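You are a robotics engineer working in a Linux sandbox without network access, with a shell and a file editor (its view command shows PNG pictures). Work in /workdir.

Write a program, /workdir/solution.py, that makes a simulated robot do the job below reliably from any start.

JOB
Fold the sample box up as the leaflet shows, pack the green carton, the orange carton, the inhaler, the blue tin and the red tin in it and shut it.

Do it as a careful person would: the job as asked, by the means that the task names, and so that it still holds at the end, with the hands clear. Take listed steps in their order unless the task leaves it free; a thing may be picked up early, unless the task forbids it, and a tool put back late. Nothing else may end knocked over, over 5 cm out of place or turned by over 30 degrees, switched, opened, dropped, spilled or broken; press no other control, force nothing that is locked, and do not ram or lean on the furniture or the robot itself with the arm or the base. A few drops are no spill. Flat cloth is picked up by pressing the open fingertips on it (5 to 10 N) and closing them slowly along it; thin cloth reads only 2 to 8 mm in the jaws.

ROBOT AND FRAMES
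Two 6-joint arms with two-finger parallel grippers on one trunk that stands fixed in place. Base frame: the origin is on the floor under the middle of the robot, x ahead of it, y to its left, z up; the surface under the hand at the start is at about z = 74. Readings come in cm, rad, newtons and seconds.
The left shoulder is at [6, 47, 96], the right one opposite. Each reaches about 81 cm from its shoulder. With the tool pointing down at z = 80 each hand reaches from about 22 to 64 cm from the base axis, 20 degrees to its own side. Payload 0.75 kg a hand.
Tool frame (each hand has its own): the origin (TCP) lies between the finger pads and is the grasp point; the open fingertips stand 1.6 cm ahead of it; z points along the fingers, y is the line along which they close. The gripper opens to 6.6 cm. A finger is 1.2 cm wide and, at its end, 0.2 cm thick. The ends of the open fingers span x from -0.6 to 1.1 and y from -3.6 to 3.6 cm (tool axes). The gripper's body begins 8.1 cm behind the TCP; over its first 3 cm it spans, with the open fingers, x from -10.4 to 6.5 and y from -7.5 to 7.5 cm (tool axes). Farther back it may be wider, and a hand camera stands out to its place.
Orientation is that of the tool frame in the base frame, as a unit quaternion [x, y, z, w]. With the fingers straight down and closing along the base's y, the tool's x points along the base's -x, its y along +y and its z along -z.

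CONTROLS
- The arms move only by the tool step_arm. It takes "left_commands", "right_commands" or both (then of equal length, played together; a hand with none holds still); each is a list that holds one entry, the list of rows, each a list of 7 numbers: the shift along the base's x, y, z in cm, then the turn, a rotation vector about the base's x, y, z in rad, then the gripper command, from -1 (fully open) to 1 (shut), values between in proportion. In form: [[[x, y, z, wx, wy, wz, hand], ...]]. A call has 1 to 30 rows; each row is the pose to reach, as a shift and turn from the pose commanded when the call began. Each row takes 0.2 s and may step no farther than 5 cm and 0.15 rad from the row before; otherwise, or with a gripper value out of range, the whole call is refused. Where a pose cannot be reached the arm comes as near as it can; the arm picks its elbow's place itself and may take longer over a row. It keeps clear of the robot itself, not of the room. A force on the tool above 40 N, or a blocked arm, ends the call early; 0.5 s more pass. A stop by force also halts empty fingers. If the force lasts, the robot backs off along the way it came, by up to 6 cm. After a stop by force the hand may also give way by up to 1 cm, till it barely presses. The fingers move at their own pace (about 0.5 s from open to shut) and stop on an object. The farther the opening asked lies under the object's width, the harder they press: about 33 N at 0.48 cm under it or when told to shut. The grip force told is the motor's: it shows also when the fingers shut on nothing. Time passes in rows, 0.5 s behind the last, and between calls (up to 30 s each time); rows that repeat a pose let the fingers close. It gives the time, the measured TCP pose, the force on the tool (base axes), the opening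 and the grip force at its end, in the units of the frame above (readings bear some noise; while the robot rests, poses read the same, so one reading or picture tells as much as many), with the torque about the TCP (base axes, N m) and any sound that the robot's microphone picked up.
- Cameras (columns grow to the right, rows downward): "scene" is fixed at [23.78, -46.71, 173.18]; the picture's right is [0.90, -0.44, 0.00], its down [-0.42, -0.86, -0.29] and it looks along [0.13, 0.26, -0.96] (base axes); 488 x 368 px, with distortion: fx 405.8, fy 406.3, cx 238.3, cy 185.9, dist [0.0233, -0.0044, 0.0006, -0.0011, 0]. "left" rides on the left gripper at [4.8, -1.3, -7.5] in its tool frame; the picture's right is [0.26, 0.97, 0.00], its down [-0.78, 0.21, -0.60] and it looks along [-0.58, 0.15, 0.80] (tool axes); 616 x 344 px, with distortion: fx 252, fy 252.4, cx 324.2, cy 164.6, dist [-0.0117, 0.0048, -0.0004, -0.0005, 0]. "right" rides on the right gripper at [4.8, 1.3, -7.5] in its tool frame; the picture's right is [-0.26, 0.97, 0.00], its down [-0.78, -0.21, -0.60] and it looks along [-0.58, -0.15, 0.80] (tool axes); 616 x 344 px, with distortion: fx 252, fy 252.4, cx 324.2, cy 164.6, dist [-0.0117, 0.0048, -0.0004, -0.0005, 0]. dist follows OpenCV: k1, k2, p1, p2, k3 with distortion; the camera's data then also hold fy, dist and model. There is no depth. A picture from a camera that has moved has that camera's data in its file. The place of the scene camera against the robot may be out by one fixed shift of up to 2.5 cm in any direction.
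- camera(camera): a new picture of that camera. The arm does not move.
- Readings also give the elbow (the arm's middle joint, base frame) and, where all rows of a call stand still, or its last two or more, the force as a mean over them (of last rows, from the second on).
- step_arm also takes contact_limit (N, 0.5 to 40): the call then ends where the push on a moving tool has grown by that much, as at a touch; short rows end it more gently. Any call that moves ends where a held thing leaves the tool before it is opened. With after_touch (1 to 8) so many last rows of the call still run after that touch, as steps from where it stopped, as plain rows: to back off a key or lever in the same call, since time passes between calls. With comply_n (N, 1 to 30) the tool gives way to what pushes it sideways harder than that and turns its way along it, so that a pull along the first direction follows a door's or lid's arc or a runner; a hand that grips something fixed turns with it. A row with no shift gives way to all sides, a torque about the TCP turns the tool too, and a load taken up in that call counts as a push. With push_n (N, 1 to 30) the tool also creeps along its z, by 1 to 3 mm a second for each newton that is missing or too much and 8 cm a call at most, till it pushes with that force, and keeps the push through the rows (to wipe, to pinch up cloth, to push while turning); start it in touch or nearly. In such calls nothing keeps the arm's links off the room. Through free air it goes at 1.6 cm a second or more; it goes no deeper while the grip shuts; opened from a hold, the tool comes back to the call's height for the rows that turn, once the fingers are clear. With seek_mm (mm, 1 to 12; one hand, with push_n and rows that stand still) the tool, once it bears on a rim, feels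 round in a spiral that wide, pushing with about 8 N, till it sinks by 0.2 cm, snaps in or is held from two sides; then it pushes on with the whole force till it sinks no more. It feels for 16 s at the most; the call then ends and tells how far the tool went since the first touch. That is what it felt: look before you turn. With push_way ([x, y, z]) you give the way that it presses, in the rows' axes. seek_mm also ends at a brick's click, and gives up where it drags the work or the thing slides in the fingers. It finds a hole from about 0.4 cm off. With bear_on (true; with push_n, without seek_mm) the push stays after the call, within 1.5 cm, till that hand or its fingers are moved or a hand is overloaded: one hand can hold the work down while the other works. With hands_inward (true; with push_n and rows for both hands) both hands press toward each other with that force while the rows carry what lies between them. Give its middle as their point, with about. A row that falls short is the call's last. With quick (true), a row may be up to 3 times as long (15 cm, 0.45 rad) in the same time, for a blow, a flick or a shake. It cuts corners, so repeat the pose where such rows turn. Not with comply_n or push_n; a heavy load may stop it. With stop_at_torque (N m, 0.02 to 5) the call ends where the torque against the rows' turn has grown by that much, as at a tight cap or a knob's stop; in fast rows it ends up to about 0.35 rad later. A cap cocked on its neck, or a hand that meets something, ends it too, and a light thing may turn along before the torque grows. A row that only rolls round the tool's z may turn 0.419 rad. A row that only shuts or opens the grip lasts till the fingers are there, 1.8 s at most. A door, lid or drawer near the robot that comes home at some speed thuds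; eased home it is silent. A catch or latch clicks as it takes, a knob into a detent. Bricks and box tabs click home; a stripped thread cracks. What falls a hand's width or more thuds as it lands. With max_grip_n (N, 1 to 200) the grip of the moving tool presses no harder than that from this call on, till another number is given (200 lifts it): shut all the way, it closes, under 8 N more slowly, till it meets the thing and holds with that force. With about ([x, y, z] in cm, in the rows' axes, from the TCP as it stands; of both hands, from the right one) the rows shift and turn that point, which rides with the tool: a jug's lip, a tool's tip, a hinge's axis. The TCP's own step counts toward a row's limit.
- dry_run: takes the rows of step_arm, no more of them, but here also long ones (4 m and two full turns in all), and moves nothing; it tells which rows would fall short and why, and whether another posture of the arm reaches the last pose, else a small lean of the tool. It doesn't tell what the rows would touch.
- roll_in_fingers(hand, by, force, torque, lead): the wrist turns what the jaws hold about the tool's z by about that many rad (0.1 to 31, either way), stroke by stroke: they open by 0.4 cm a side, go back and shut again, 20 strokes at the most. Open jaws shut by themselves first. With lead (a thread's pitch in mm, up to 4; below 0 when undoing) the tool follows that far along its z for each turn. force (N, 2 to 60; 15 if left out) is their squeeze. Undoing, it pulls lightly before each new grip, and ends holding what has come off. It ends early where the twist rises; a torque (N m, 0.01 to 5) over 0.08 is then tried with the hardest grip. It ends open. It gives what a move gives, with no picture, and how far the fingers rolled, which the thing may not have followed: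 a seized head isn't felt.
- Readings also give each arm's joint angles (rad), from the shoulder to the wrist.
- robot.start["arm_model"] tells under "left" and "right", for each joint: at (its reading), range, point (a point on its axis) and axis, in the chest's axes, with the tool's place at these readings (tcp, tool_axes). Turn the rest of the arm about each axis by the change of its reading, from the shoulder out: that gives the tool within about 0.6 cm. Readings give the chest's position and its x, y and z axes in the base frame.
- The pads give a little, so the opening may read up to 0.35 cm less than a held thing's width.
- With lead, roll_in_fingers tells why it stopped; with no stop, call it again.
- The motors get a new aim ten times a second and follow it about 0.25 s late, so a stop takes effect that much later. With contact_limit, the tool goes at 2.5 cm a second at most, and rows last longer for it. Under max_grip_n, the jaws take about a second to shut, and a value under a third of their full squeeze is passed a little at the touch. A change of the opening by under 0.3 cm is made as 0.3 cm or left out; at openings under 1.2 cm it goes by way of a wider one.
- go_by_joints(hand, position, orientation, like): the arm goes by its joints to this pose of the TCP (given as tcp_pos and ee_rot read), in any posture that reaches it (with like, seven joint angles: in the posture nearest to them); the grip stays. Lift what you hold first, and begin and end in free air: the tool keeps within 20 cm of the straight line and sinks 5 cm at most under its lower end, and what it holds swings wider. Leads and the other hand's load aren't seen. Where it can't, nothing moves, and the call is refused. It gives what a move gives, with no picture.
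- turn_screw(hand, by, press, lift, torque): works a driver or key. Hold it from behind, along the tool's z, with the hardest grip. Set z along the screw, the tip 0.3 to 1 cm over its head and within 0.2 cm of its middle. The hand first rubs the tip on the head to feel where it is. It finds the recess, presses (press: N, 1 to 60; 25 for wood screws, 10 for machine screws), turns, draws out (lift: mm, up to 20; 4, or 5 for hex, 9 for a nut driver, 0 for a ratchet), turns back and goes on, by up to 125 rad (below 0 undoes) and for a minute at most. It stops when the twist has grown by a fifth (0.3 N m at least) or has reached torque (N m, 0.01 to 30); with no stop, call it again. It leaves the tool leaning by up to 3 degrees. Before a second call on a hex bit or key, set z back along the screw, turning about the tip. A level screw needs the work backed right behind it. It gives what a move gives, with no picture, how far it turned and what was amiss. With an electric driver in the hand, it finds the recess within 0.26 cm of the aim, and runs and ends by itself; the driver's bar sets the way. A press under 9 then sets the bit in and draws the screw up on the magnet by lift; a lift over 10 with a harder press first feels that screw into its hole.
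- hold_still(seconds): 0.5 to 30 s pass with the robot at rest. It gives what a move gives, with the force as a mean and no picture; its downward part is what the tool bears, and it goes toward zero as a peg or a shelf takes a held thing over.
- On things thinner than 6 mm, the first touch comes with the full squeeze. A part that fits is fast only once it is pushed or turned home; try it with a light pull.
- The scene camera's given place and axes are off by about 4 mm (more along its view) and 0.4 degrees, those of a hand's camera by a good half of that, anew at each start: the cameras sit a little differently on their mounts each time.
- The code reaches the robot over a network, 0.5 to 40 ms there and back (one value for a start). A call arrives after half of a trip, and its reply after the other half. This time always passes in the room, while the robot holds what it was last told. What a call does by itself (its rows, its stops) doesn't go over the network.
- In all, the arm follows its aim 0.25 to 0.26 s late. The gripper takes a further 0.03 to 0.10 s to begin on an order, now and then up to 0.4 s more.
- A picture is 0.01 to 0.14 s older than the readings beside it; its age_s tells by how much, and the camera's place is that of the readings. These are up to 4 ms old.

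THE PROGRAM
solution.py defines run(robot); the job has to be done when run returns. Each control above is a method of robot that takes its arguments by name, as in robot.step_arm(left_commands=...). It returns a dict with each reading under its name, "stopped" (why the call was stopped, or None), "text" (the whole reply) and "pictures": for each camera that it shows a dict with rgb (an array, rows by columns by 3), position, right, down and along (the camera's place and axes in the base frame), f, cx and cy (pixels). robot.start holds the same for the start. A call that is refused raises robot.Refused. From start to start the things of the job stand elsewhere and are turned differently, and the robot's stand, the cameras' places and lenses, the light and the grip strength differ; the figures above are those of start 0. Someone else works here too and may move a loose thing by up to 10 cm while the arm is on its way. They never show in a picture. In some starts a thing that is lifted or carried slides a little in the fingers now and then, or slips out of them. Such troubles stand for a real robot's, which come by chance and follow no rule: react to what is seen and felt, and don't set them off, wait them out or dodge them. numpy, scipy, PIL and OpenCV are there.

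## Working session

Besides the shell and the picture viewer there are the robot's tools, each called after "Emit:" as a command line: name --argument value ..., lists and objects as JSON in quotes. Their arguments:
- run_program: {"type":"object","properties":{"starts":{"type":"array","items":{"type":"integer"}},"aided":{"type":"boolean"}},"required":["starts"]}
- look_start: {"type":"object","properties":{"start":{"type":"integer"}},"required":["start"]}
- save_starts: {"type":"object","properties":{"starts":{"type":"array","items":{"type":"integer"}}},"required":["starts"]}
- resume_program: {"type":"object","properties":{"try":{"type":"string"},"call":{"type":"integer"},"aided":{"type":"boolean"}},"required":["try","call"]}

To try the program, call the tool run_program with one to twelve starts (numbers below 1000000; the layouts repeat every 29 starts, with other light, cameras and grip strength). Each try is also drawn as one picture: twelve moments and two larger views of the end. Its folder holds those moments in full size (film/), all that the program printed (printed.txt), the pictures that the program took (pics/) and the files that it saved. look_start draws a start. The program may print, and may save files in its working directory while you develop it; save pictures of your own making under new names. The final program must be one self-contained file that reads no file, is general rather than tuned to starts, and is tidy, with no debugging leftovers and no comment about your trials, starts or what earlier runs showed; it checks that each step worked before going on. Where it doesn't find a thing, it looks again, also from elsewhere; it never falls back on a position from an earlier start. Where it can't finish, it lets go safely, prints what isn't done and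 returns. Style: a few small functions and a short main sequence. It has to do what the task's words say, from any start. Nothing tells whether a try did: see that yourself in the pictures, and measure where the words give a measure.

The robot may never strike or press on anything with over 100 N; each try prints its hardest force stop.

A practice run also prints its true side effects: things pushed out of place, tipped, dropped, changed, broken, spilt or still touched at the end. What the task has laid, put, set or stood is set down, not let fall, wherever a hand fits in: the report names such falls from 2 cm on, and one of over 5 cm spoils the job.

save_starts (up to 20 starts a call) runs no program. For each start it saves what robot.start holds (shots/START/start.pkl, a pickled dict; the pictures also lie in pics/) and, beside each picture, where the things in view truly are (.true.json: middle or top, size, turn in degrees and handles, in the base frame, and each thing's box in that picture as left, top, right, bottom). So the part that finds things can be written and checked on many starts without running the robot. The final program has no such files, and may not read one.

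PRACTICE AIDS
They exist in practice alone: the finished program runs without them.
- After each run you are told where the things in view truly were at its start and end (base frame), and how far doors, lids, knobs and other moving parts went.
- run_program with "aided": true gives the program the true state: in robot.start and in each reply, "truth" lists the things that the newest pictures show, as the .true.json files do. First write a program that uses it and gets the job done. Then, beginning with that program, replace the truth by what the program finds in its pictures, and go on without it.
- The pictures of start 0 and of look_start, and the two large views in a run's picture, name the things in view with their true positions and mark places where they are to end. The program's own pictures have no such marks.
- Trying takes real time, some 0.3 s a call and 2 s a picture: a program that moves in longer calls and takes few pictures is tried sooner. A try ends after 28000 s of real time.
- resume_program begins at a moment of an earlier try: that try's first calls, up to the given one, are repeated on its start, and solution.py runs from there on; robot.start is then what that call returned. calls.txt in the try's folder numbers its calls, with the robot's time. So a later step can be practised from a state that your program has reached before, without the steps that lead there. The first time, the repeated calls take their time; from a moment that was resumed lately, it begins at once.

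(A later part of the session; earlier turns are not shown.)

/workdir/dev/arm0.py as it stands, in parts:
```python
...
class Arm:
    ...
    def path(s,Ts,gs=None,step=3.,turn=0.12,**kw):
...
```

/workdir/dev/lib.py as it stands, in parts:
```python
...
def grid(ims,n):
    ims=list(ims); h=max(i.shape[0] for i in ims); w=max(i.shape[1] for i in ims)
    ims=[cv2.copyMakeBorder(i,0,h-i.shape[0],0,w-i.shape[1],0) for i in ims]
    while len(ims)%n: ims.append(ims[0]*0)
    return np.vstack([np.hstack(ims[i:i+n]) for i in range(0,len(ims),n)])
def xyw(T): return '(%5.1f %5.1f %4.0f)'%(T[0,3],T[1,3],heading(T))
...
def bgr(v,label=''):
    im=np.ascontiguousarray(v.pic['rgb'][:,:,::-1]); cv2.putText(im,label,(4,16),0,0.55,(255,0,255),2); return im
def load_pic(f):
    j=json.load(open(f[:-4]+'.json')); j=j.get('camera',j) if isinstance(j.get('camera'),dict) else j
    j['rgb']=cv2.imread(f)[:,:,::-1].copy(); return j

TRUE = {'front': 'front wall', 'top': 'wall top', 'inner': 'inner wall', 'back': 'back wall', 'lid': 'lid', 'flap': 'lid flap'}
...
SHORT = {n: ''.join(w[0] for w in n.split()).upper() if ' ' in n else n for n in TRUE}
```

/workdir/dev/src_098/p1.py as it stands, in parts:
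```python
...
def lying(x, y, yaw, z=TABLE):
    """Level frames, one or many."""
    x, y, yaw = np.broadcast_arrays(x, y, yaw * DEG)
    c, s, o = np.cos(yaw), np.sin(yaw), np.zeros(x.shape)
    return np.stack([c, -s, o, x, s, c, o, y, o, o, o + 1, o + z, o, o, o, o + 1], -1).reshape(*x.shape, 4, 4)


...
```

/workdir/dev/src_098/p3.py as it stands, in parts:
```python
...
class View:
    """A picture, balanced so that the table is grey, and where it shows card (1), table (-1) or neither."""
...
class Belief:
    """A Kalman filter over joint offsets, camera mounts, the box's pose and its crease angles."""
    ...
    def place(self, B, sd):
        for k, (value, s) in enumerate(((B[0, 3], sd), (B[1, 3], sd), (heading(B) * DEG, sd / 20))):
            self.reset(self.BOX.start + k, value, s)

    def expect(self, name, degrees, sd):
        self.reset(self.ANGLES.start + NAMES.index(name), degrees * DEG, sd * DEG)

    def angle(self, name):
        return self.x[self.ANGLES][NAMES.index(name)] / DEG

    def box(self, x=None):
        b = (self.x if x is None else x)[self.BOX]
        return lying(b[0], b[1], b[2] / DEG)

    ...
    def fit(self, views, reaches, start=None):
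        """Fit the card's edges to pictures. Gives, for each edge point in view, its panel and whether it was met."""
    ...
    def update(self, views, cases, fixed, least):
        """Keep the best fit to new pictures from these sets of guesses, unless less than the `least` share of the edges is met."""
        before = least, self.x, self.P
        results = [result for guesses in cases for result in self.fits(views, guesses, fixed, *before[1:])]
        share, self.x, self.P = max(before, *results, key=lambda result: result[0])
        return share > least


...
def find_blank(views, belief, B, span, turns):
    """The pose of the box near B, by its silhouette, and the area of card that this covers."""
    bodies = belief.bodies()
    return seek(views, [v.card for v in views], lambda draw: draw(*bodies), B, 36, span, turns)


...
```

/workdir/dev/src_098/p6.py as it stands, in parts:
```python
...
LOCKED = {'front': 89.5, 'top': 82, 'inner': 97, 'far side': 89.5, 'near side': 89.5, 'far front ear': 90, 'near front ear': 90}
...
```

View /tmp/v.png

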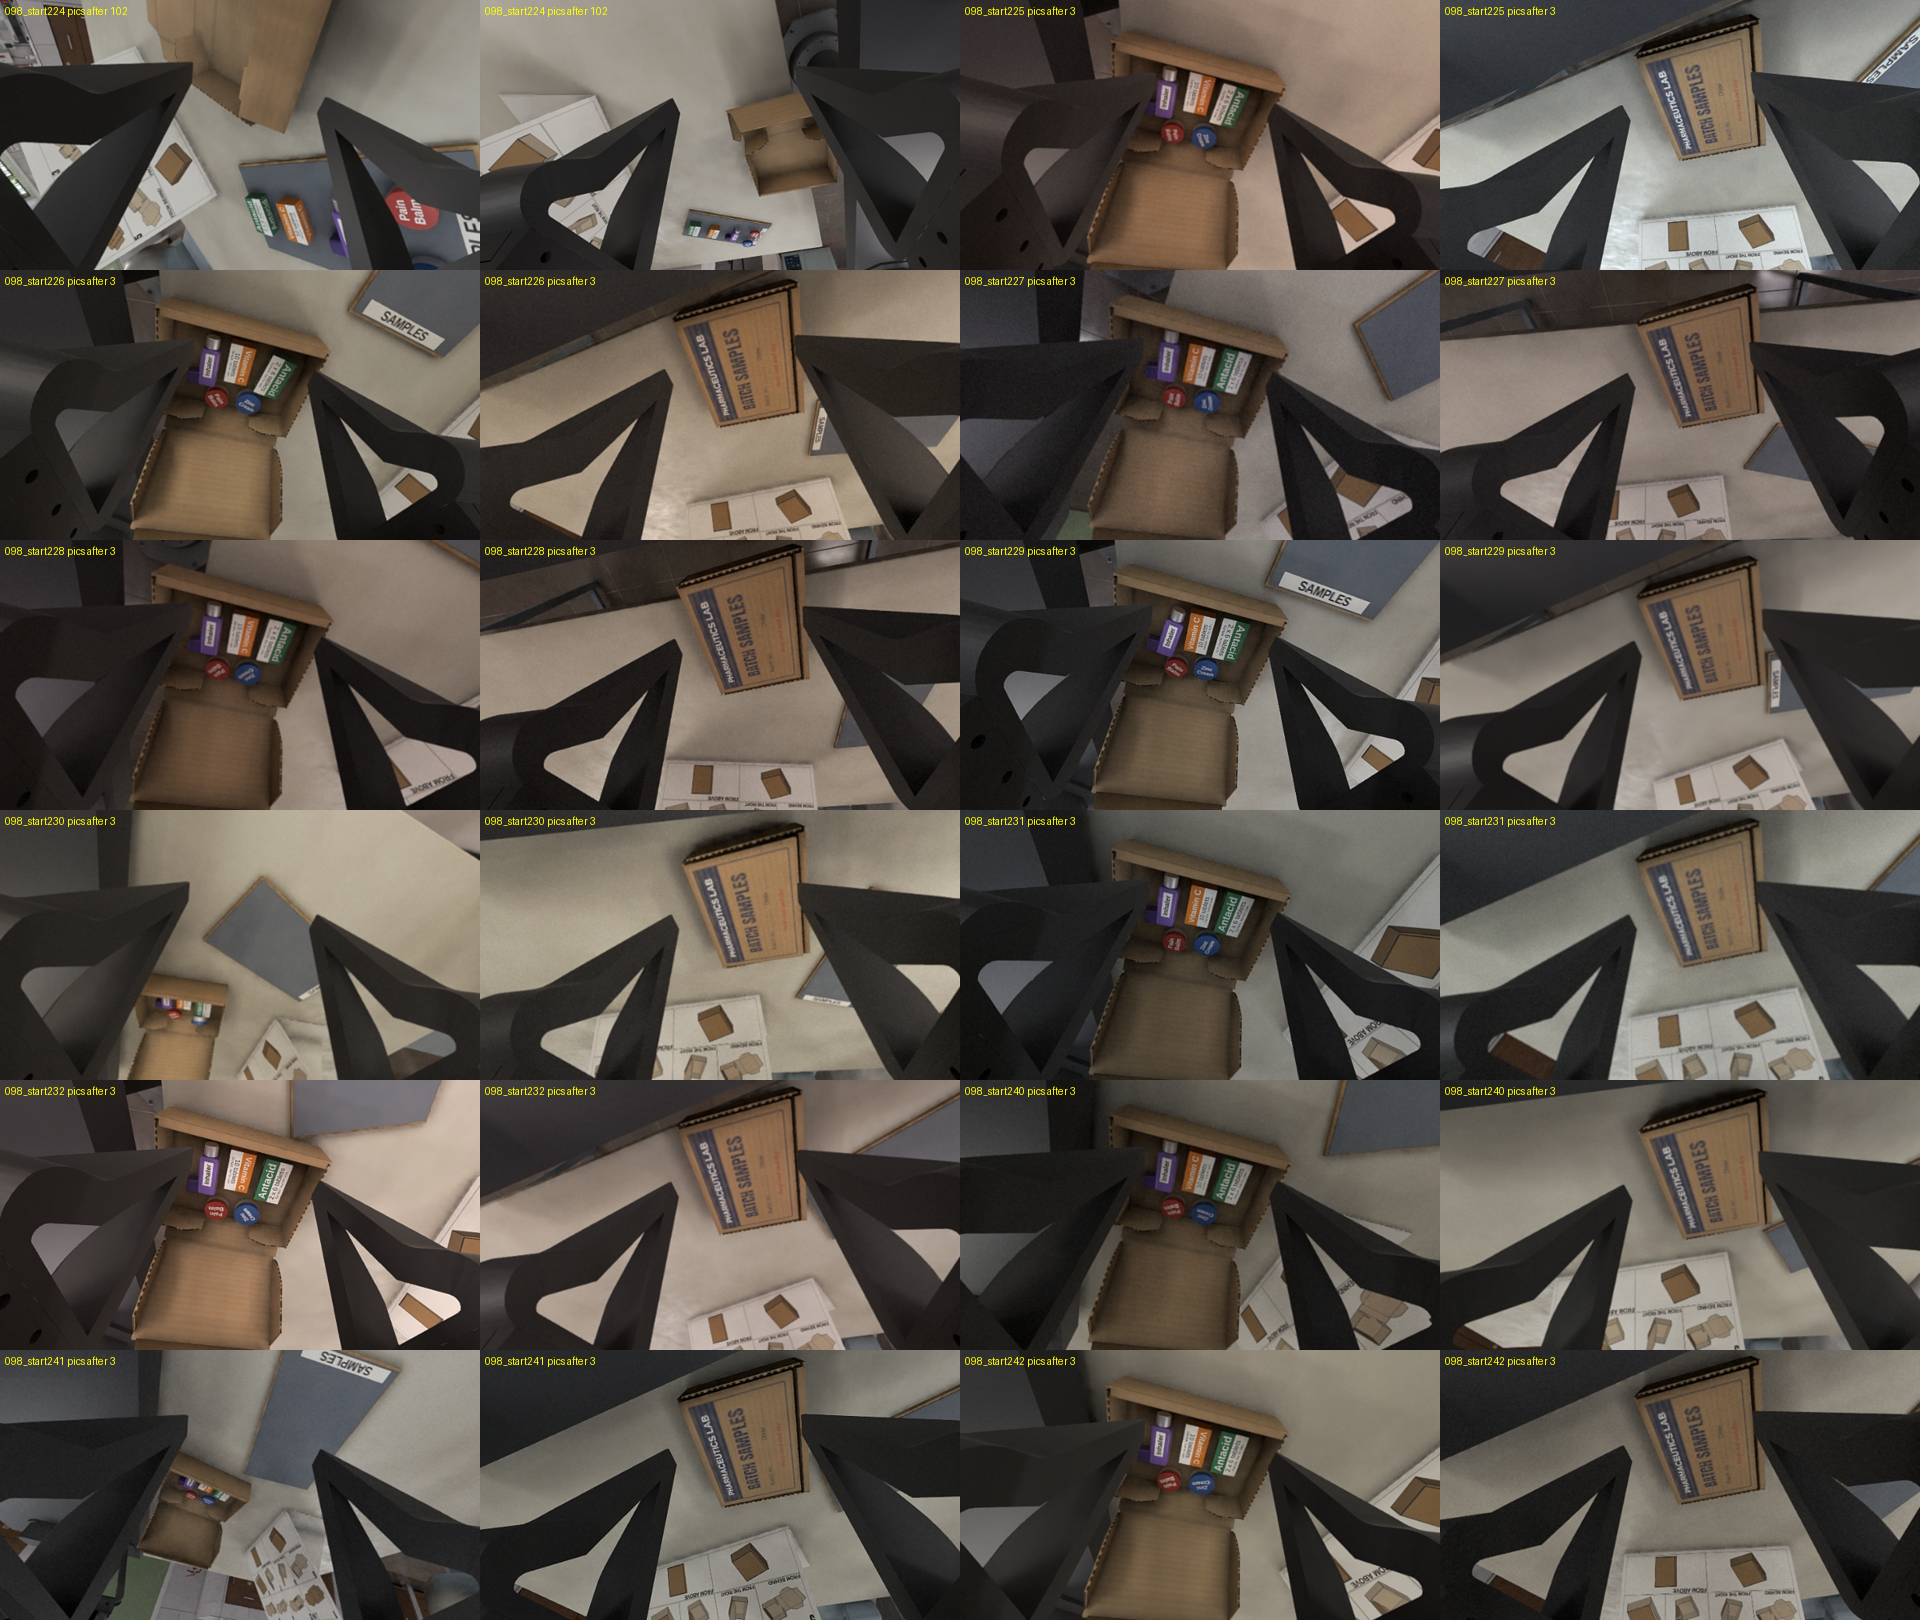

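View /workdir/runs/098_start224/film.png

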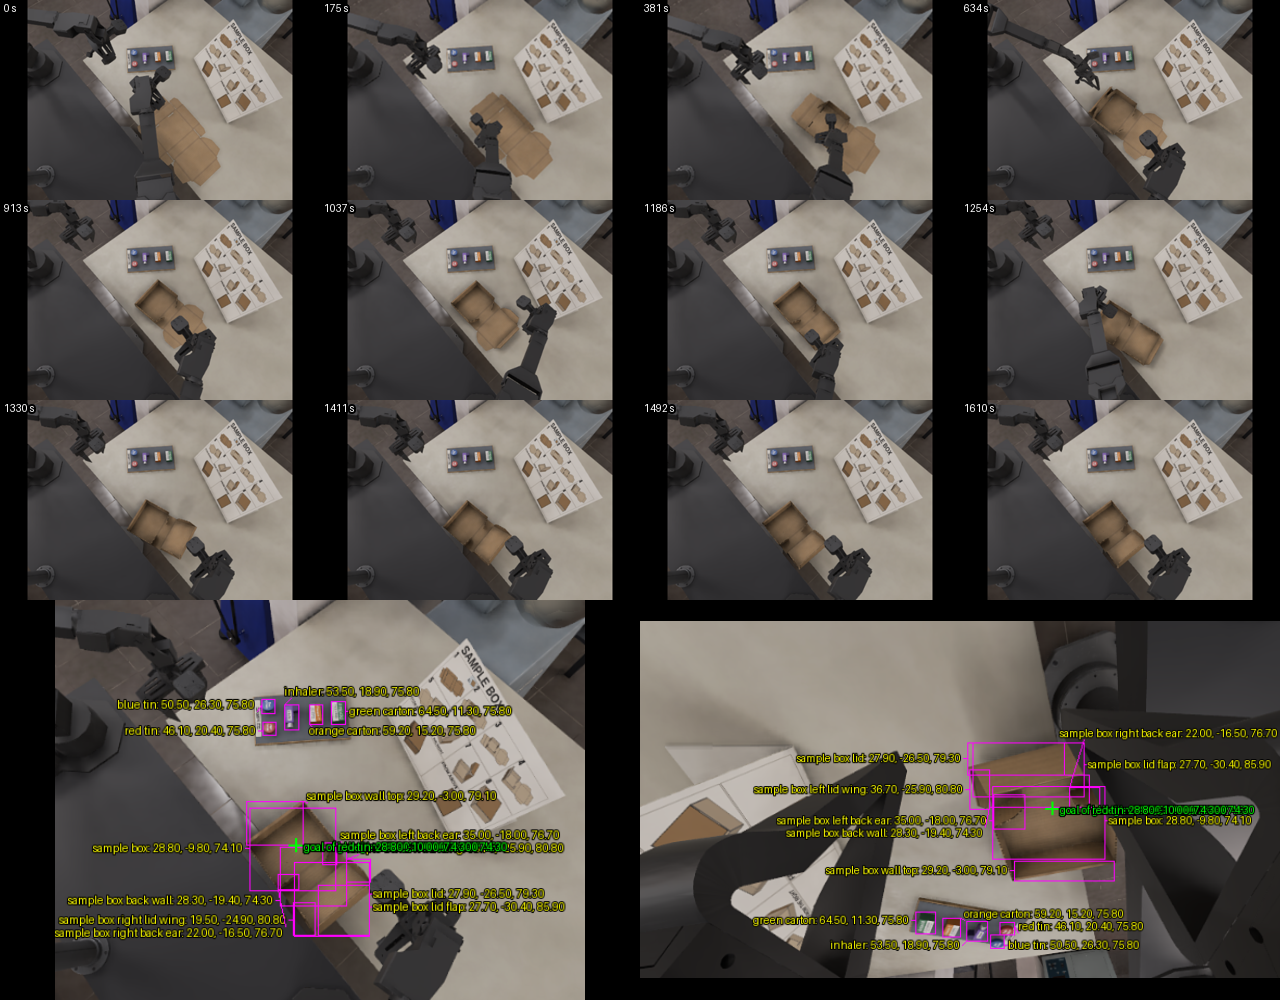

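```bash
cd /workdir && cat > dev/s27.py <<'E'
from lib import *
run=sys.argv[1]; d='/workdir/runs/'+run
P=sorted((int(os.path.basename(p).split('_')[0]),os.path.basename(p).split('_')[1][:-4],p) for p in glob.glob(d+'/pics/*.png'))
b=Belief(); V=lambda e:View(e[1],load_pic(e[2]),b)
P0=[e for e in P if e[0]>2]
views=[V(P0[0])]
B,area=find_blank(views,b,lying(35,-18,0),22,range(-45,46,5)); b.place(B,4)
b.fit(views,(10,7,4,3),find_blank(views,b,B,5,range(-6,7,2))[0]); i=1
for count in (8,6):
    for _ in range(count):
        v=V(P0[i]); i+=1
        b.fit([v],(14,10,7,4,3,3),find_blank([v],b,b.box(),6,range(-8,9,2))[0])
    i+=2
for n,a in {**LOCKED,'far wing':90,'near wing':92,'flap':66,'far back ear':68,'near back ear':68}.items(): b.expect(n,a,3)
b.place(lying(38,-12,0),3)
trip=[P[j:j+3] for j in range(len(P)-2) if [e[1] for e in P[j:j+3]]==['scene','left','right'] and P[j][0]>=int(sys.argv[2])]
ims=[]
for t in trip:
    vs=[V(e) for e in t]
    ok=b.update(vs,[{},{'far back ear':75,'near back ear':75},{'back':5,'lid':35}],LOCKED,0.4)
    print(t[0][0],ok,xyw(b.box()),' '.join('%s=%.0f'%(SHORT[n],b.angle(n)) for n in TRUE if n not in LOCKED))
    ims.append(cv2.resize(bgr(vs[2],str(t[0][0])),None,fx=0.78,fy=0.78))
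cv2.imwrite('/tmp/v.png',grid(ims[:16],4))
E
python dev/s27.py 098_start224 830; grep -v -E "^[0-9]+ [0-9.]+ s (step_arm|camera)$" runs/098_start224/calls.txt | head -20
```

```text
836 True ( 40.4  -5.1   -0) back=0 lid=0 flap=67 FBE=56 FW=91 NBE=67 NW=88
851 True ( 40.7  -5.1    0) back=0 lid=0 flap=67 FBE=56 FW=100 NBE=66 NW=91
863 True ( 42.3  -3.2    1) back=0 lid=0 flap=65 FBE=69 FW=100 NBE=67 NW=94
869 True ( 42.3  -3.2    1) back=0 lid=0 flap=65 FBE=70 FW=100 NBE=67 NW=90
881 True ( 42.4  -3.2    0) back=0 lid=0 flap=64 FBE=70 FW=100 NBE=67 NW=91
887 True ( 42.4  -3.1    0) back=0 lid=0 flap=65 FBE=70 FW=100 NBE=68 NW=90
896 True ( 32.0 -11.8   16) back=0 lid=0 flap=64 FBE=73 FW=100 NBE=62 NW=91
920 True ( 31.3 -10.7   19) back=5 lid=34 flap=67 FBE=72 FW=95 NBE=62 NW=90
926 True ( 31.3 -10.7   19) back=5 lid=33 flap=68 FBE=72 FW=94 NBE=62 NW=90
932 True ( 31.3 -10.7   19) back=5 lid=33 flap=68 FBE=69 FW=94 NBE=68 NW=90
938 True ( 31.3 -10.7   19) back=6 lid=33 flap=68 FBE=69 FW=94 NBE=68 NW=90
947 True ( 31.0 -11.3    5) back=6 lid=32 flap=68 FBE=70 FW=93 NBE=79 NW=90
970 True ( 29.9 -10.2    9) back=6 lid=37 flap=68 FBE=69 FW=92 NBE=79 NW=90
976 True ( 29.9 -10.2    9) back=6 lid=37 flap=68 FBE=69 FW=91 NBE=80 NW=90
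982 True ( 29.9 -10.2    9) back=6 lid=37 flap=67 FBE=69 FW=91 NBE=81 NW=90
988 True ( 29.9 -10.2    9) back=6 lid=36 flap=67 FBE=69 FW=91 NBE=81 NW=90
998 True ( 30.1 -11.0   -4) back=6 lid=36 flap=67 FBE=69 FW=91 NBE=82 NW=90
1022 True ( 29.6 -10.1   -2) back=7 lid=36 flap=68 FBE=69 FW=91 NBE=82 NW=90
1045 True ( 29.4  -9.1   -0) back=11 lid=34 flap=67 FBE=69 FW=90 NBE=83 NW=90
1054 True ( 30.3 -10.8   -5) back=10 lid=34 flap=68 FBE=68 FW=90 NBE=83 NW=90
1081 True ( 30.0  -9.9   -3) back=9 lid=35 flap=68 FBE=69 FW=91 NBE=84 NW=90
```

View /tmp/v.png

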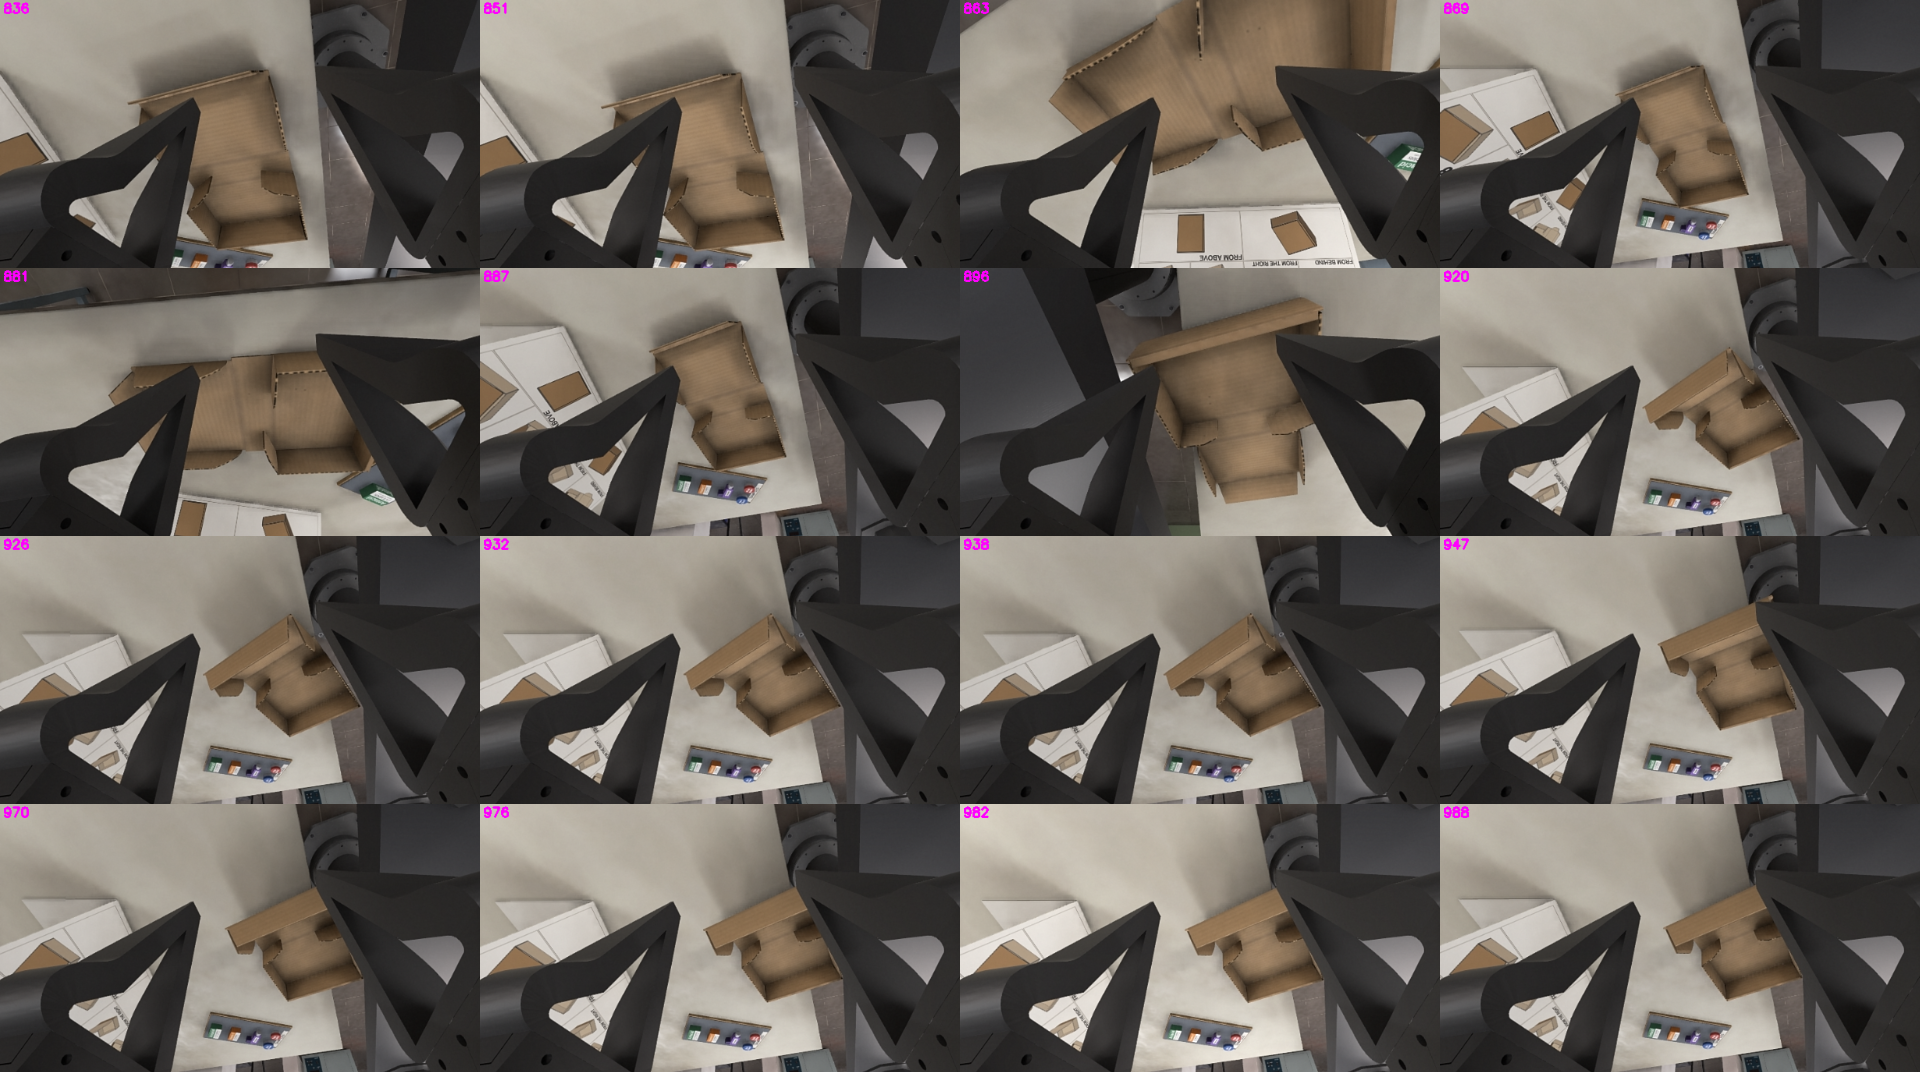

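```bash
cd /workdir && cmp solution.py dev/final_098.py && echo same && python -c "import ast;ast.parse(open('solution.py').read());print('parses')" && wc -l solution.py && grep -nE "open\(|pickle|np\.load|imread|truth|imwrite" solution.py; ls runs | tail -14
```

```text
same
parses
1751 solution.py
097_start222
097_start223
098_start224
098_start225
098_start226
098_start227
098_start228
098_start229
098_start230
098_start231
098_start232
098_start240
098_start241
098_start242
```

```bash
cd /workdir && grep -n "^def \|^class " solution.py | sed -n 1,200p; awk '/^def spread_ear/,/^def pack/' solution.py | head -220
```

```text
19:class Failed(Exception):
23:def need(ok, what='a move was stopped'):
30:def rot(v):
34:def rotvec(R):
38:def pose(R=np.eye(3), p=(0, 0, 0)):
44:def twist(d):
48:def shift(*p):
52:def turn(axis, angle, point):
58:def lying(x, y, yaw, z=TABLE):
65:def heading(T):
69:def distance(A, B):
73:def at(T, p):
77:def unit(v):
81:def polar(degrees, r=1):
85:def between(A, B, f):
89:def fractions(count):
94:def lattice(*axes):
98:def batched(function, items):
110:def chain(sign, q):
120:def fk(sign, q):
124:def wrist(sign, T):
129:def ik(sign, T):
147:def _panels():
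177:def panel_frames(angles):
185:class Edges:
262:def pixels(pic, q):
272:def inside(pic, px, margin):
276:def grown(mask, size):
280:class View:
329:def silhouette(bodies, eye, middle, half):
338:def seek(views, layers, paint, T, half, span, turns):
353:def match(layers, px, n, kind, width, reach):
377:class Belief:
495:def block(x, y, z):
499:def disc(radius, z):
506:def find_blank(views, belief, B, span, turns):
512:def find_angle(views, belief, name, guess):
525:def find_leaflet(views):
549:def find_board(views, T, span, turns):
558:def find_edge(views):
564:class Sample:
621:def loads(sign, q, push, finger):
633:def bridged(last, rows):
641:class Arm:
792:class Room:
834:def tool(z, y, tip, offset=0):
842:def jaws(side, tilt, width, x, z=CARD, lean=0):
848:def crease(name, along=0):
855:class Stance:
872:class Job:
973:def pinches(job):
980:def plan_carry(job, stances, later, now):
1009:def carry(job, grip, via, goal):
1033:def viewpoints(job, arm, count):
1052:def calibrate(job):
1075:def survey(job):
1090:def stroke(arm, C, side, panel, angle):
1127:def bend_over(arm, C, side, panel, angle):
1151:class Panel:
1201:def sweep(name, side, f, out=2.6, z=CARD):
1219:def fold_ear(job, name, later):
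1251:def straighten(job, wall, later=()):
1265:def fold_walls(job):
1281:def leaning(degrees):
1286:def pinning(side):
1290:def rolling(lean, side, tilt, width, x, z):
1300:def bear_on(arm, T, width):
1308:def roll_over(arm, B, lean, side, start, upright):
1330:def squeeze_home(arm, B, lean, side):
1349:def lock_front(job):
1379:def crease_lid(job):
1387:def on_lid(back, lid, flap=0, panel='lid'):
1392:def spreading(end, side, width, z=CARD):
1396:def on_wing(side, back, lid=0):
1400:def holding_down(v):
1409:def spread_ear(job, end):
1429:def raise_lid(job):
1455:def lid_spot(back, lid, gap=0):
1459:def pushing_lid(side, back, lid, gap=0):
1463:def astride(side, lid, behind=-7.5, width=None):
1470:def fronting(way, v, z):
1475:def on_flap(way, lid, flap, gap=0):
1485:def lower_lid(job, side, turned):
1500:def press_lid(job, turned, lid, rest=0):
1505:def tuck_flap(job, way, turned):
1517:def push_home(job, turned):
1526:def shut_lid(job):
1560:def gripping(sample, spin, lean, tilt=0):
1567:def in_slot(sample, yaw):
1571:def outside(P):
1576:def box_gap(T, width):
1585:def slot_stance(sample):
1597:def plan_packing(job, sample, T):
1619:def searches(job, T):
1628:def locate(job, sample):
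1639:def approach(job, sample):
1654:def haul(job, T, held):
1662:def packed(job, sample):
1668:def take(arm, sample, T):
1687:def set_down(job, sample, T, grip):
1698:def bring_box(job):
1703:def pack(job, sample):
1724:def pack_all(job):
1743:def run(robot):
def spread_ear(job, end):
    """Stand behind a back ear and open the fingers, so that it sets square and lets the back wall come up."""
    name = ('far' if end > 0 else 'near') + ' back ear'

    def act():
        job.make_room(SPREAD[end], later=[*SPREAD.values(), HOLD, RAISE])
        arm, B, (side,) = job.right, job.box(), job.choose(SPREAD[end])
        arm.travel(B @ spreading(end, side, 0.2, 6.5)[0], 0.2)
        arm.settle()
        arm.land(B @ spreading(end, side, 0.2)[0])
        arm.press((B @ spreading(end, side, OPEN)[0], OPEN), force=10, finger=side * 2, speed=4, rest=10)
        arm.press((B @ spreading(end, side, 3)[0], 3), force=4, finger=side * 2, speed=6)
        arm.move(shift(0, 0, 7) @ arm.goal, free=True)
        job.overlook(arm, (6 * end, -7, 0))
        job.belief.expect(name, 86, 3)
        job.look()
    with suppress(Failed):
        job.attempts(5, f'the {name} is in the way', lambda: job.angle(name) > 79, act)


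def raise_lid(job):
    """Leaflet step 6: with the floor held down, the lid is led up by a wing till the back wall stands."""
    def act():
        job.make_room(RAISE, HOLD, LOWER, TUCK, *SLOTS.values(), least=-0.1)
        job.make_room(RAISE, HOLD, later=(LOWER, TUCK, *SLOTS.values()), least=-0.5)
        arm, B, (side,) = job.right, job.box(), job.choose(RAISE)
        first = B @ on_wing(side, job.angle('back'), job.angle('lid'))
        arm.travel(first @ shift(0, 0, -5), 3)
        bear_on(job.left, B @ shift(0.7 * min(job.failures, 2), 0, 0) @ holding_down(*job.choose(HOLD)), 0.2)
        arm.settle()
        arm.move(first, 0, max_grip_n=200)
        arm.move(*[B @ on_wing(side, back, 4) for back in range(10, 81, 10) if back > job.angle('back')], speed=8, holding=True)
        arm.follow(B @ on_wing(side, 90, 4), holding=True, rest=7)
        arm.move(*[B @ on_wing(side, back, 95 - back) for back in (80, 70, 60, 50, 40, 28)], speed=8, rest=12)
        arm.move(B @ on_wing(side, 34, 50), B @ on_wing(side, 40, 33), speed=8)
        arm.move(3, arm.goal @ shift(0, 0, -6))
        job.park(arm)
        job.clear()
        job.look({'back': 38, 'lid': 30})
    for end in SIDES:
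        spread_ear(job, end)
    job.attempts(5, 'the back wall does not stand', lambda: job.angle('back') > 30, act, lambda: {'back': 20, 'lid': 5})


# ---------------------------------------------------------------- shutting

def lid_spot(back, lid, gap=0):
    return at(on_lid(back, lid), (0, -16.24, -0.25 - gap))


def pushing_lid(side, back, lid, gap=0):
    return tool(leaning(-55 + max(0, back + lid - 70) / 3), side * X, lid_spot(back, lid, gap))


def astride(side, lid, behind=-7.5, width=None):
    """One fingertip on the lid and the other behind the back wall, or, with a width given, still above it."""
    d = lid_spot(90, lid)[1:] - (behind, 4.1)
    lean, width = (25, width) if width else (np.arctan2(d[1], d[0]) / DEG, norm(d))
    return tool(leaning(-lean), side * Y, lid_spot(90, lid), side * width / 2), width


def fronting(way, v, z):
    lean, side = way
    return tool(leaning(lean), side * X, np.array([0, v, z]))


def on_flap(way, lid, flap, gap=0):
    lever = np.interp(lid, (65, 74), (2.85, 2.2))
    return fronting(way, *at(on_lid(90, lid, flap, 'flap'), (0, -25.36 - lever, -0.25 - gap))[1:])


LOWER = Stance('right', lambda side, turned: [pushing_lid(side, 42, 20), pushing_lid(side, 90, 55), astride(turned, 55, width=0.2)[0],
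                                              astride(turned, 62)[0], astride(turned, 92)[0]], SIDES, SIDES)
TUCK = Stance('left', lambda *way: [fronting(way, 10.5, 4), fronting(way, 7.5, 4), on_flap(way, 66, 108)], (45, 36), SIDES)


def lower_lid(job, side, turned):
    """Push the lid over till its wings are in, and end astride its crease."""
    arm, B, back, lid = job.right, job.box(), job.angle('back'), job.angle('lid')
    first = B @ pushing_lid(side, back, lid, 1)
    arm.travel(shift(*-5 * B[:3, 1]) @ first, 0.2, over=23)
    arm.move(first, free=True)
    arm.settle()
    for angles in ((back, lid), (65, lid + 3), (90, min(lid + 10, 50)), (90, 55)):
        arm.follow(B @ pushing_lid(side, *angles))
    arm.move(*[(B @ astride(turned, 55, width=w)[0], w) for w in (0.2, 6.4)], speed=8)
    for behind in (-8.2, -7.5):
        T, width = astride(turned, 62, behind)
        arm.follow((B @ T, width))


def press_lid(job, turned, lid, rest=0):
    T, width = astride(turned, lid)
    job.right.follow((job.box() @ T, width), speed=5, bearing=True, rest=rest)


def tuck_flap(job, way, turned):
    """Bend the flap back with the left hand while the right lowers the lid."""
    arm, B = job.left, job.box()
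    arm.move(B @ fronting(way, 10.5, 5), B @ fronting(way, 10.5, 10.5), B @ on_flap(way, 62, job.angle('flap'), 1.2), free=True)
    arm.settle()
    arm.follow(B @ on_flap(way, 62, 88), speed=5)
    for lid, flap in ((65, 111), (71, 109), (76, 104)):
        arm.follow(B @ on_flap(way, lid, flap), speed=5)
        press_lid(job, turned, lid - 1.5)
    arm.move(arm.goal @ shift(0, 0, -2), speed=5)


def push_home(job, turned):
    """Push the lid home, hold it while its creases set, and draw back far enough to miss it should it spring open."""
    arm, forward = job.right, job.box()[:3, 1]
    press_lid(job, turned, 84)
    press_lid(job, turned, 94, rest=40)
    arm.move(OPEN, shift(*Z - 0.3 * forward) @ arm.goal)
    arm.move(*[shift(*up * Z - back * forward) @ arm.goal for up, back in ((5, 3), (10, 8), (17, 7))], free=True)


def shut_lid(job):
    """Leaflet step 8."""
    def closure():
        return job.angle('back') + job.angle('lid')

    def act():
        job.make_room(LOWER, TUCK, least=-1)
        way, (side, turned), B = job.choose(TUCK), job.choose(LOWER), job.box()
        if closure() < 150:
            job.left.travel(B @ fronting(way, 9.5, 4), over=10)
            job.left.settle()
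            job.left.move(B @ fronting(way, 7.5, 4), speed=5)
            lower_lid(job, side, turned)
            tuck_flap(job, way, turned)
        else:
            job.right.travel(B @ shift(0, 0, 2) @ astride(turned, 66, -8.7)[0], 6, over=16)
            job.right.settle()
            job.right.follow(B @ astride(turned, 70, -8.7)[0])
        push_home(job, turned)
        job.park(job.left)
        job.overlook(job.right, (0, 0, 0), 22)
        job.belief.expect('flap', 88, 3)
        job.look({'back': 88, 'lid': 92}, sprung)
    sprung = {'back': 50, 'lid': 48, 'flap': job.angle('flap')}
    job.attempts(4, 'the lid does not stay shut', lambda: closure() > 174, act, lambda: sprung)


# ---------------------------------------------------------------- packing

LEANS = np.arange(-40, 41, 10)
FINGERS = np.array([(0.2 + x * (0.65 + 0.42 * back), y * (0.2 + 0.47 * back), 1.6 - back)
                    for back in np.arange(0, 9.1, 0.5) for x in SIDES for y in SIDES])


def gripping(sample, spin, lean, tilt=0):
    """The tool pose, in a sample's frame, with the open fingers astride it and touching what it lies on."""
    R = rot(X * tilt * DEG) @ rot(Y * lean * DEG)
    tip = (-lean / 50, 0, 0.75 * np.sin(abs(lean) * DEG) + OPEN / 2 * np.sin(abs(tilt) * DEG))
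    return lying(*sample.grip, spin, 0) @ pose(R, tip) @ tool(-Z, Y, 0)


def in_slot(sample, yaw):
    return lying(*sample.slot, yaw, CARD + 0.55)


def outside(P):
    """How far points (box frame) lie outside the walls."""
    return np.maximum(np.abs(P[..., 0]) - 9.15, np.abs(P[..., 1]) - 6.7)


def box_gap(T, width):
    """The room that the hand has, at poses in the box frame, from the walls and the raised lid."""
    P = at(T, np.r_[FINGERS + np.sign(FINGERS) * Y * width / 2, HULL[2:]])
    ring = outside(P)
    walls = np.maximum(ring * np.sign(ring[..., :4].mean(-1, keepdims=True)) - 0.2, P[..., 2] - 5.2)
    lid = np.max([P[..., 1] + 6.7 + 0.35 * P[..., 2], np.abs(P[..., 0]) - 10, P[..., 2] - 20], 0)
    return np.minimum(walls, lid).min(-1)


def slot_stance(sample):
    """The ways of setting a sample down in its place that keep the hand off the walls."""
    yaws = range(0, 360, 30) if sample.round else (90, -90)
    stance = Stance('left', lambda spin, lean, yaw: [in_slot(sample, yaw) @ gripping(sample, spin, lean)],
                    [0] if sample.round else (0, 180), LEANS[1:-1], yaws, slack=0.9)
    stance.keep(box_gap(stance.poses[:, 0], sample.width + 0.3) > -0.45)
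    return stance


SLOTS = {sample.name: slot_stance(sample) for sample in SAMPLES}


def plan_packing(job, sample, T):
    """The grip on a sample that lies at T, and the pose (box frame) in which the hand sets it down."""
    def worth(spare):
        return np.minimum(spare, 1.5) + 3 * np.minimum(spare, 0)
    room, B, slot = job.room, job.box(), SLOTS[sample.name]
    ways = ([0], LEANS, range(0, 360, 20), [0]) if sample.round else ((0, 180), LEANS, (-27, -20, -10, 0, 10, 20, 27), range(-18, 19, 9))
    spin, lean, skew, tilt = lattice(*ways)
    picks = np.array([T @ gripping(sample, *args) for args in zip(spin + skew, lean, tilt)])
    raised = shift(0, 0, 1.5) @ picks
    pick = np.minimum(room.for_hand(-1, raised[:, None]), box_gap(inv(B) @ raised, sample.width + 1.5)) + 0.7
    if T[2, 3] < room.board[2, 3] - 0.3:
        pick = np.minimum(pick, (np.abs(at(inv(room.board) @ picks, HULL[:2])[..., :2]) - (8, 14)).max(-1).min(-1) - 0.7)
    pick = job.varied(worth(pick)) - 0.015 * np.abs(lean) - 0.007 * tilt ** 2 - 0.04 * np.abs(skew) * (not sample.round)
    pick -= 0.25 * np.maximum(norm(wrist(-1, picks), axis=1) - 56.5, 0)
    place = worth(slot.room(room, B)) + np.minimum(box_gap(slot.poses[:, 0], sample.width + 0.3), 0.5)
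    end_spin, end_lean, _ = np.transpose(slot.choices)
    roll = np.abs(ik(-1, picks)[:, None, 5] - ik(-1, B @ slot.poses[:, 0])[:, 5])
    score = pick[:, None] + place - 0.003 * (lean[:, None] - end_lean) ** 2 - 99 * (spin[:, None] != end_spin) - 0.1 * roll
    i, j = np.unravel_index(score.argmax(), score.shape)
    return inv(T) @ picks[i], slot.poses[j, 0]


def searches(job, T):
    """The latest views, and then the left hand's and the scene's from above T and from other places over the table."""
    yield from sorted(job.views, key=lambda view: view.name != 'left')
    for p in (T[:2, 3], *at(job.room.board, (Y * 8, Y * -8))[:, :2], job.box()[:2, 3], (50, 0), (32, 25)):
        job.overlook(job.left, at(inv(job.box()), (*p, TABLE)), 22, (3, 0, 7))
        job.views = [job.view('left'), job.view('scene')]
        yield from job.views


def locate(job, sample):
```

```bash
cd /workdir && awk '/^class Job/,/^def [a-z]/' solution.py | head -170; tail -60 solution.py
```

```text
class Job:
    """The arms, and what is known of the box and the room."""

    def __init__(self, robot):
        self.robot, self.belief, self.room = robot, Belief(), Room()
        self.right, self.left = Arm(robot, self.belief, 'right'), Arm(robot, self.belief, 'left')
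        self.right.other, self.left.other = self.left, self.right
        self.angle, self.box, self.locked, self.views, self.seen = self.belief.angle, self.belief.box, False, [], {}
        self.rng, self.failures, self.watching = np.random.default_rng(1), 0, True

    def varied(self, scores):
        """The scores of plans, shaken the more the more moves have just failed, so that the same is not tried again."""
        return scores + self.rng.normal(0, 0.25 * min(self.failures, 4), np.shape(scores))

    def view(self, name):
        return View(name, self.robot.camera(camera=name)['pictures'][name], self.belief)

    def park(self, arm):
        """Out of the other arm's way, with the camera on the box."""
        x, y = self.box()[:2, 3]
        if arm is self.left:
            arm.travel(pose(rot(X * -15 * DEG) @ rot(Z * -80 * DEG) @ DOWN, (30, y + 37, 98)), over=14)
        else:
            arm.travel(pose(rot(Z * 85 * DEG) @ DOWN, (33, y - 30, 101)), over=22)

    def clear(self):
        """Let go and park both arms, whichever of them can go first."""
        self.release()
        for arm in (self.left, self.right, self.left):
            with suppress(Failed):
                self.park(arm)

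    def overlook(self, arm, point, height=15, backs=(9, 5, 0)):
        """Hold the hand, as upright as it can reach, where its camera sees this point of the box."""
        facing, point = heading(arm.goal @ pose(DOWN)), at(self.box(), point)
        axis = unit((point[1] + 47 * arm.sign, 6 - point[0], 0))
        places = np.array([turn(axis, lean * DEG, point) @ lying(*point[:2], facing + spin) @ pose(DOWN, (-back, 0, height))
                           for spin in (0, 25, -25) for lean in (0, 7, 14, -7, 21) for back in backs])
        arm.travel(places[np.minimum(self.room.for_hand(arm.sign, places[:, None]), 1).argmax()])

    def look(self, guesses={}, *others):
        """Find the box again, if need be from elsewhere, given one or more guesses at the angles of the creases just worked on."""
        for least in (0.55, 0.5, 0.3):
            self.views = [self.view(name) for name in ('scene', 'left', 'right')]
            if self.belief.update(self.views, (guesses, *others), LOCKED if self.locked else (), least):
                return
            self.clear()
        raise Failed('the box cannot be made out')

    def points(self):
        F = self.belief.frames()[EDGES.panel[::5]]
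        return np.vstack([at(F, EDGES.point[::5, None])[:, 0], *self.belief.bodies()])

    def choose(self, stance):
        """The way of doing a step that has room and needs the least roll of the wrist."""
        arm = getattr(self, stance.side)
        low, high = (ik(arm.sign, shift(0, 0, z) @ self.box() @ stance.poses[:, 0])[:, 5] - arm.offsets()[5] for z in (0, 10))
        roll = np.abs(low - arm.joints()[5]) + 100 * np.clip(np.abs(high) - 2.9, 0, 0.2)
        score = np.minimum(stance.room(self.room, self.box()), 1.5) - 0.05 * roll - 0.02 * np.arange(len(roll))
        return stance.choices[self.varied(score).argmax()]

    def make_room(self, *stances, later=(), least=0.3):
        """Carry the box to where these steps have room, and the later ones too if that can be."""
        for doubt in (max(0, self.failures - 1), 0):
            now = min(stance.room(self.room, self.box()).max() for stance in stances) - doubt
            plan = now < least and self.angle('back') + self.angle('lid') < 85 and plan_carry(self, stances, later, now)
            if not plan:
                return
            try:
                carry(self, *plan)
            except Failed:
                self.release()
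            self.look()
            board, area = find_board(self.views, self.room.board, 6, range(-12, 13, 6))
            if area > 450:
                self.room.board = board

    def attempts(self, count, what, done, act, guesses=dict):
        """Act till a step is done. After a failed move the hands let go, and the box is looked at anew."""
        for _ in range(count):
            if done():
                return
            try:
                act()
                self.failures = 0
            except Failed:
                self.failures += 1
                self.release()
                self.look(guesses())
        self.failures = 0
        need(done(), what)

    def release(self):
        for arm in (self.left, self.right):
            for away in (0, 2, 3):
                with suppress(Failed):
                    if at(arm.pose(), HULL)[:, 2].min() < TABLE + 9:
                        arm.let_go(away)
                    break


def pinches(job):
    arm.move(T, speed=6, holding=True)
    job.seen[sample.name] = T @ inv(grip)
    arm.move(sample.width + 0.6, max_grip_n=200, rest=2)
    arm.move(T @ shift(0, 0, -3), shift(0, 0, 5) @ T @ shift(0, 0, -3), free=True)


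def bring_box(job):
    job.make_room(*SLOTS.values(), later=(LOWER, TUCK), least=-1)
    job.clear()


def pack(job, sample):
    """Take a sample to its place in the box, or back again if the box has been moved meanwhile."""
    def act():
        arm, (pick, place), B = job.left, approach(job, sample), job.box()
        take(arm, sample, pick)
        S, taken = job.seen[sample.name], arm.goal
        held = at(inv(arm.pose()) @ S, sample.points)
        arm.move(*haul(job, B @ place, held), free=True, holding=True)
        moved = job.watching and distance(find_blank([job.view('scene'), job.view('right')], job.belief, B, 12, [0])[0], B) > 2
        if moved:
            arm.move(*haul(job, taken, held), free=True, holding=True)
        set_down(job, sample, taken if moved else B @ place, inv(S) @ pick)
        job.overlook(arm, (0, 0, 0), 17)
        job.look()
        if moved:
            job.watching = distance(job.box(), B) > 1       # after a false alarm, no other is heeded
            bring_box(job)
        locate(job, sample)
    job.attempts(5, f'the {sample.name} is not in the box', lambda: packed(job, sample), act)


def pack_all(job):
    bring_box(job)
    job.room.load = 0
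    for _ in range(2):
        for sample in SAMPLES:
            pack(job, sample)
        for sample in SAMPLES:
            with suppress(Failed):
                locate(job, sample)
    need(all(packed(job, sample) for sample in SAMPLES), 'not all of the samples lie in the box')


# ---------------------------------------------------------------- the job

STEPS = (('find the things', survey), ('fold the walls', fold_walls), ('lock the front wall', lock_front),
         ('crease the lid', crease_lid), ('raise the lid', raise_lid), ('pack the samples', pack_all),
         ('shut the lid', shut_lid))


def run(robot):
    job = Job(robot)
    for k, (_, step) in enumerate(STEPS):
        try:
            step(job)
        except (Failed, robot.Refused) as error:
            job.release()
            print(f'Stopped, as {error}. Not done: ' + ', '.join(name for name, _ in STEPS[k:]))
            return
```

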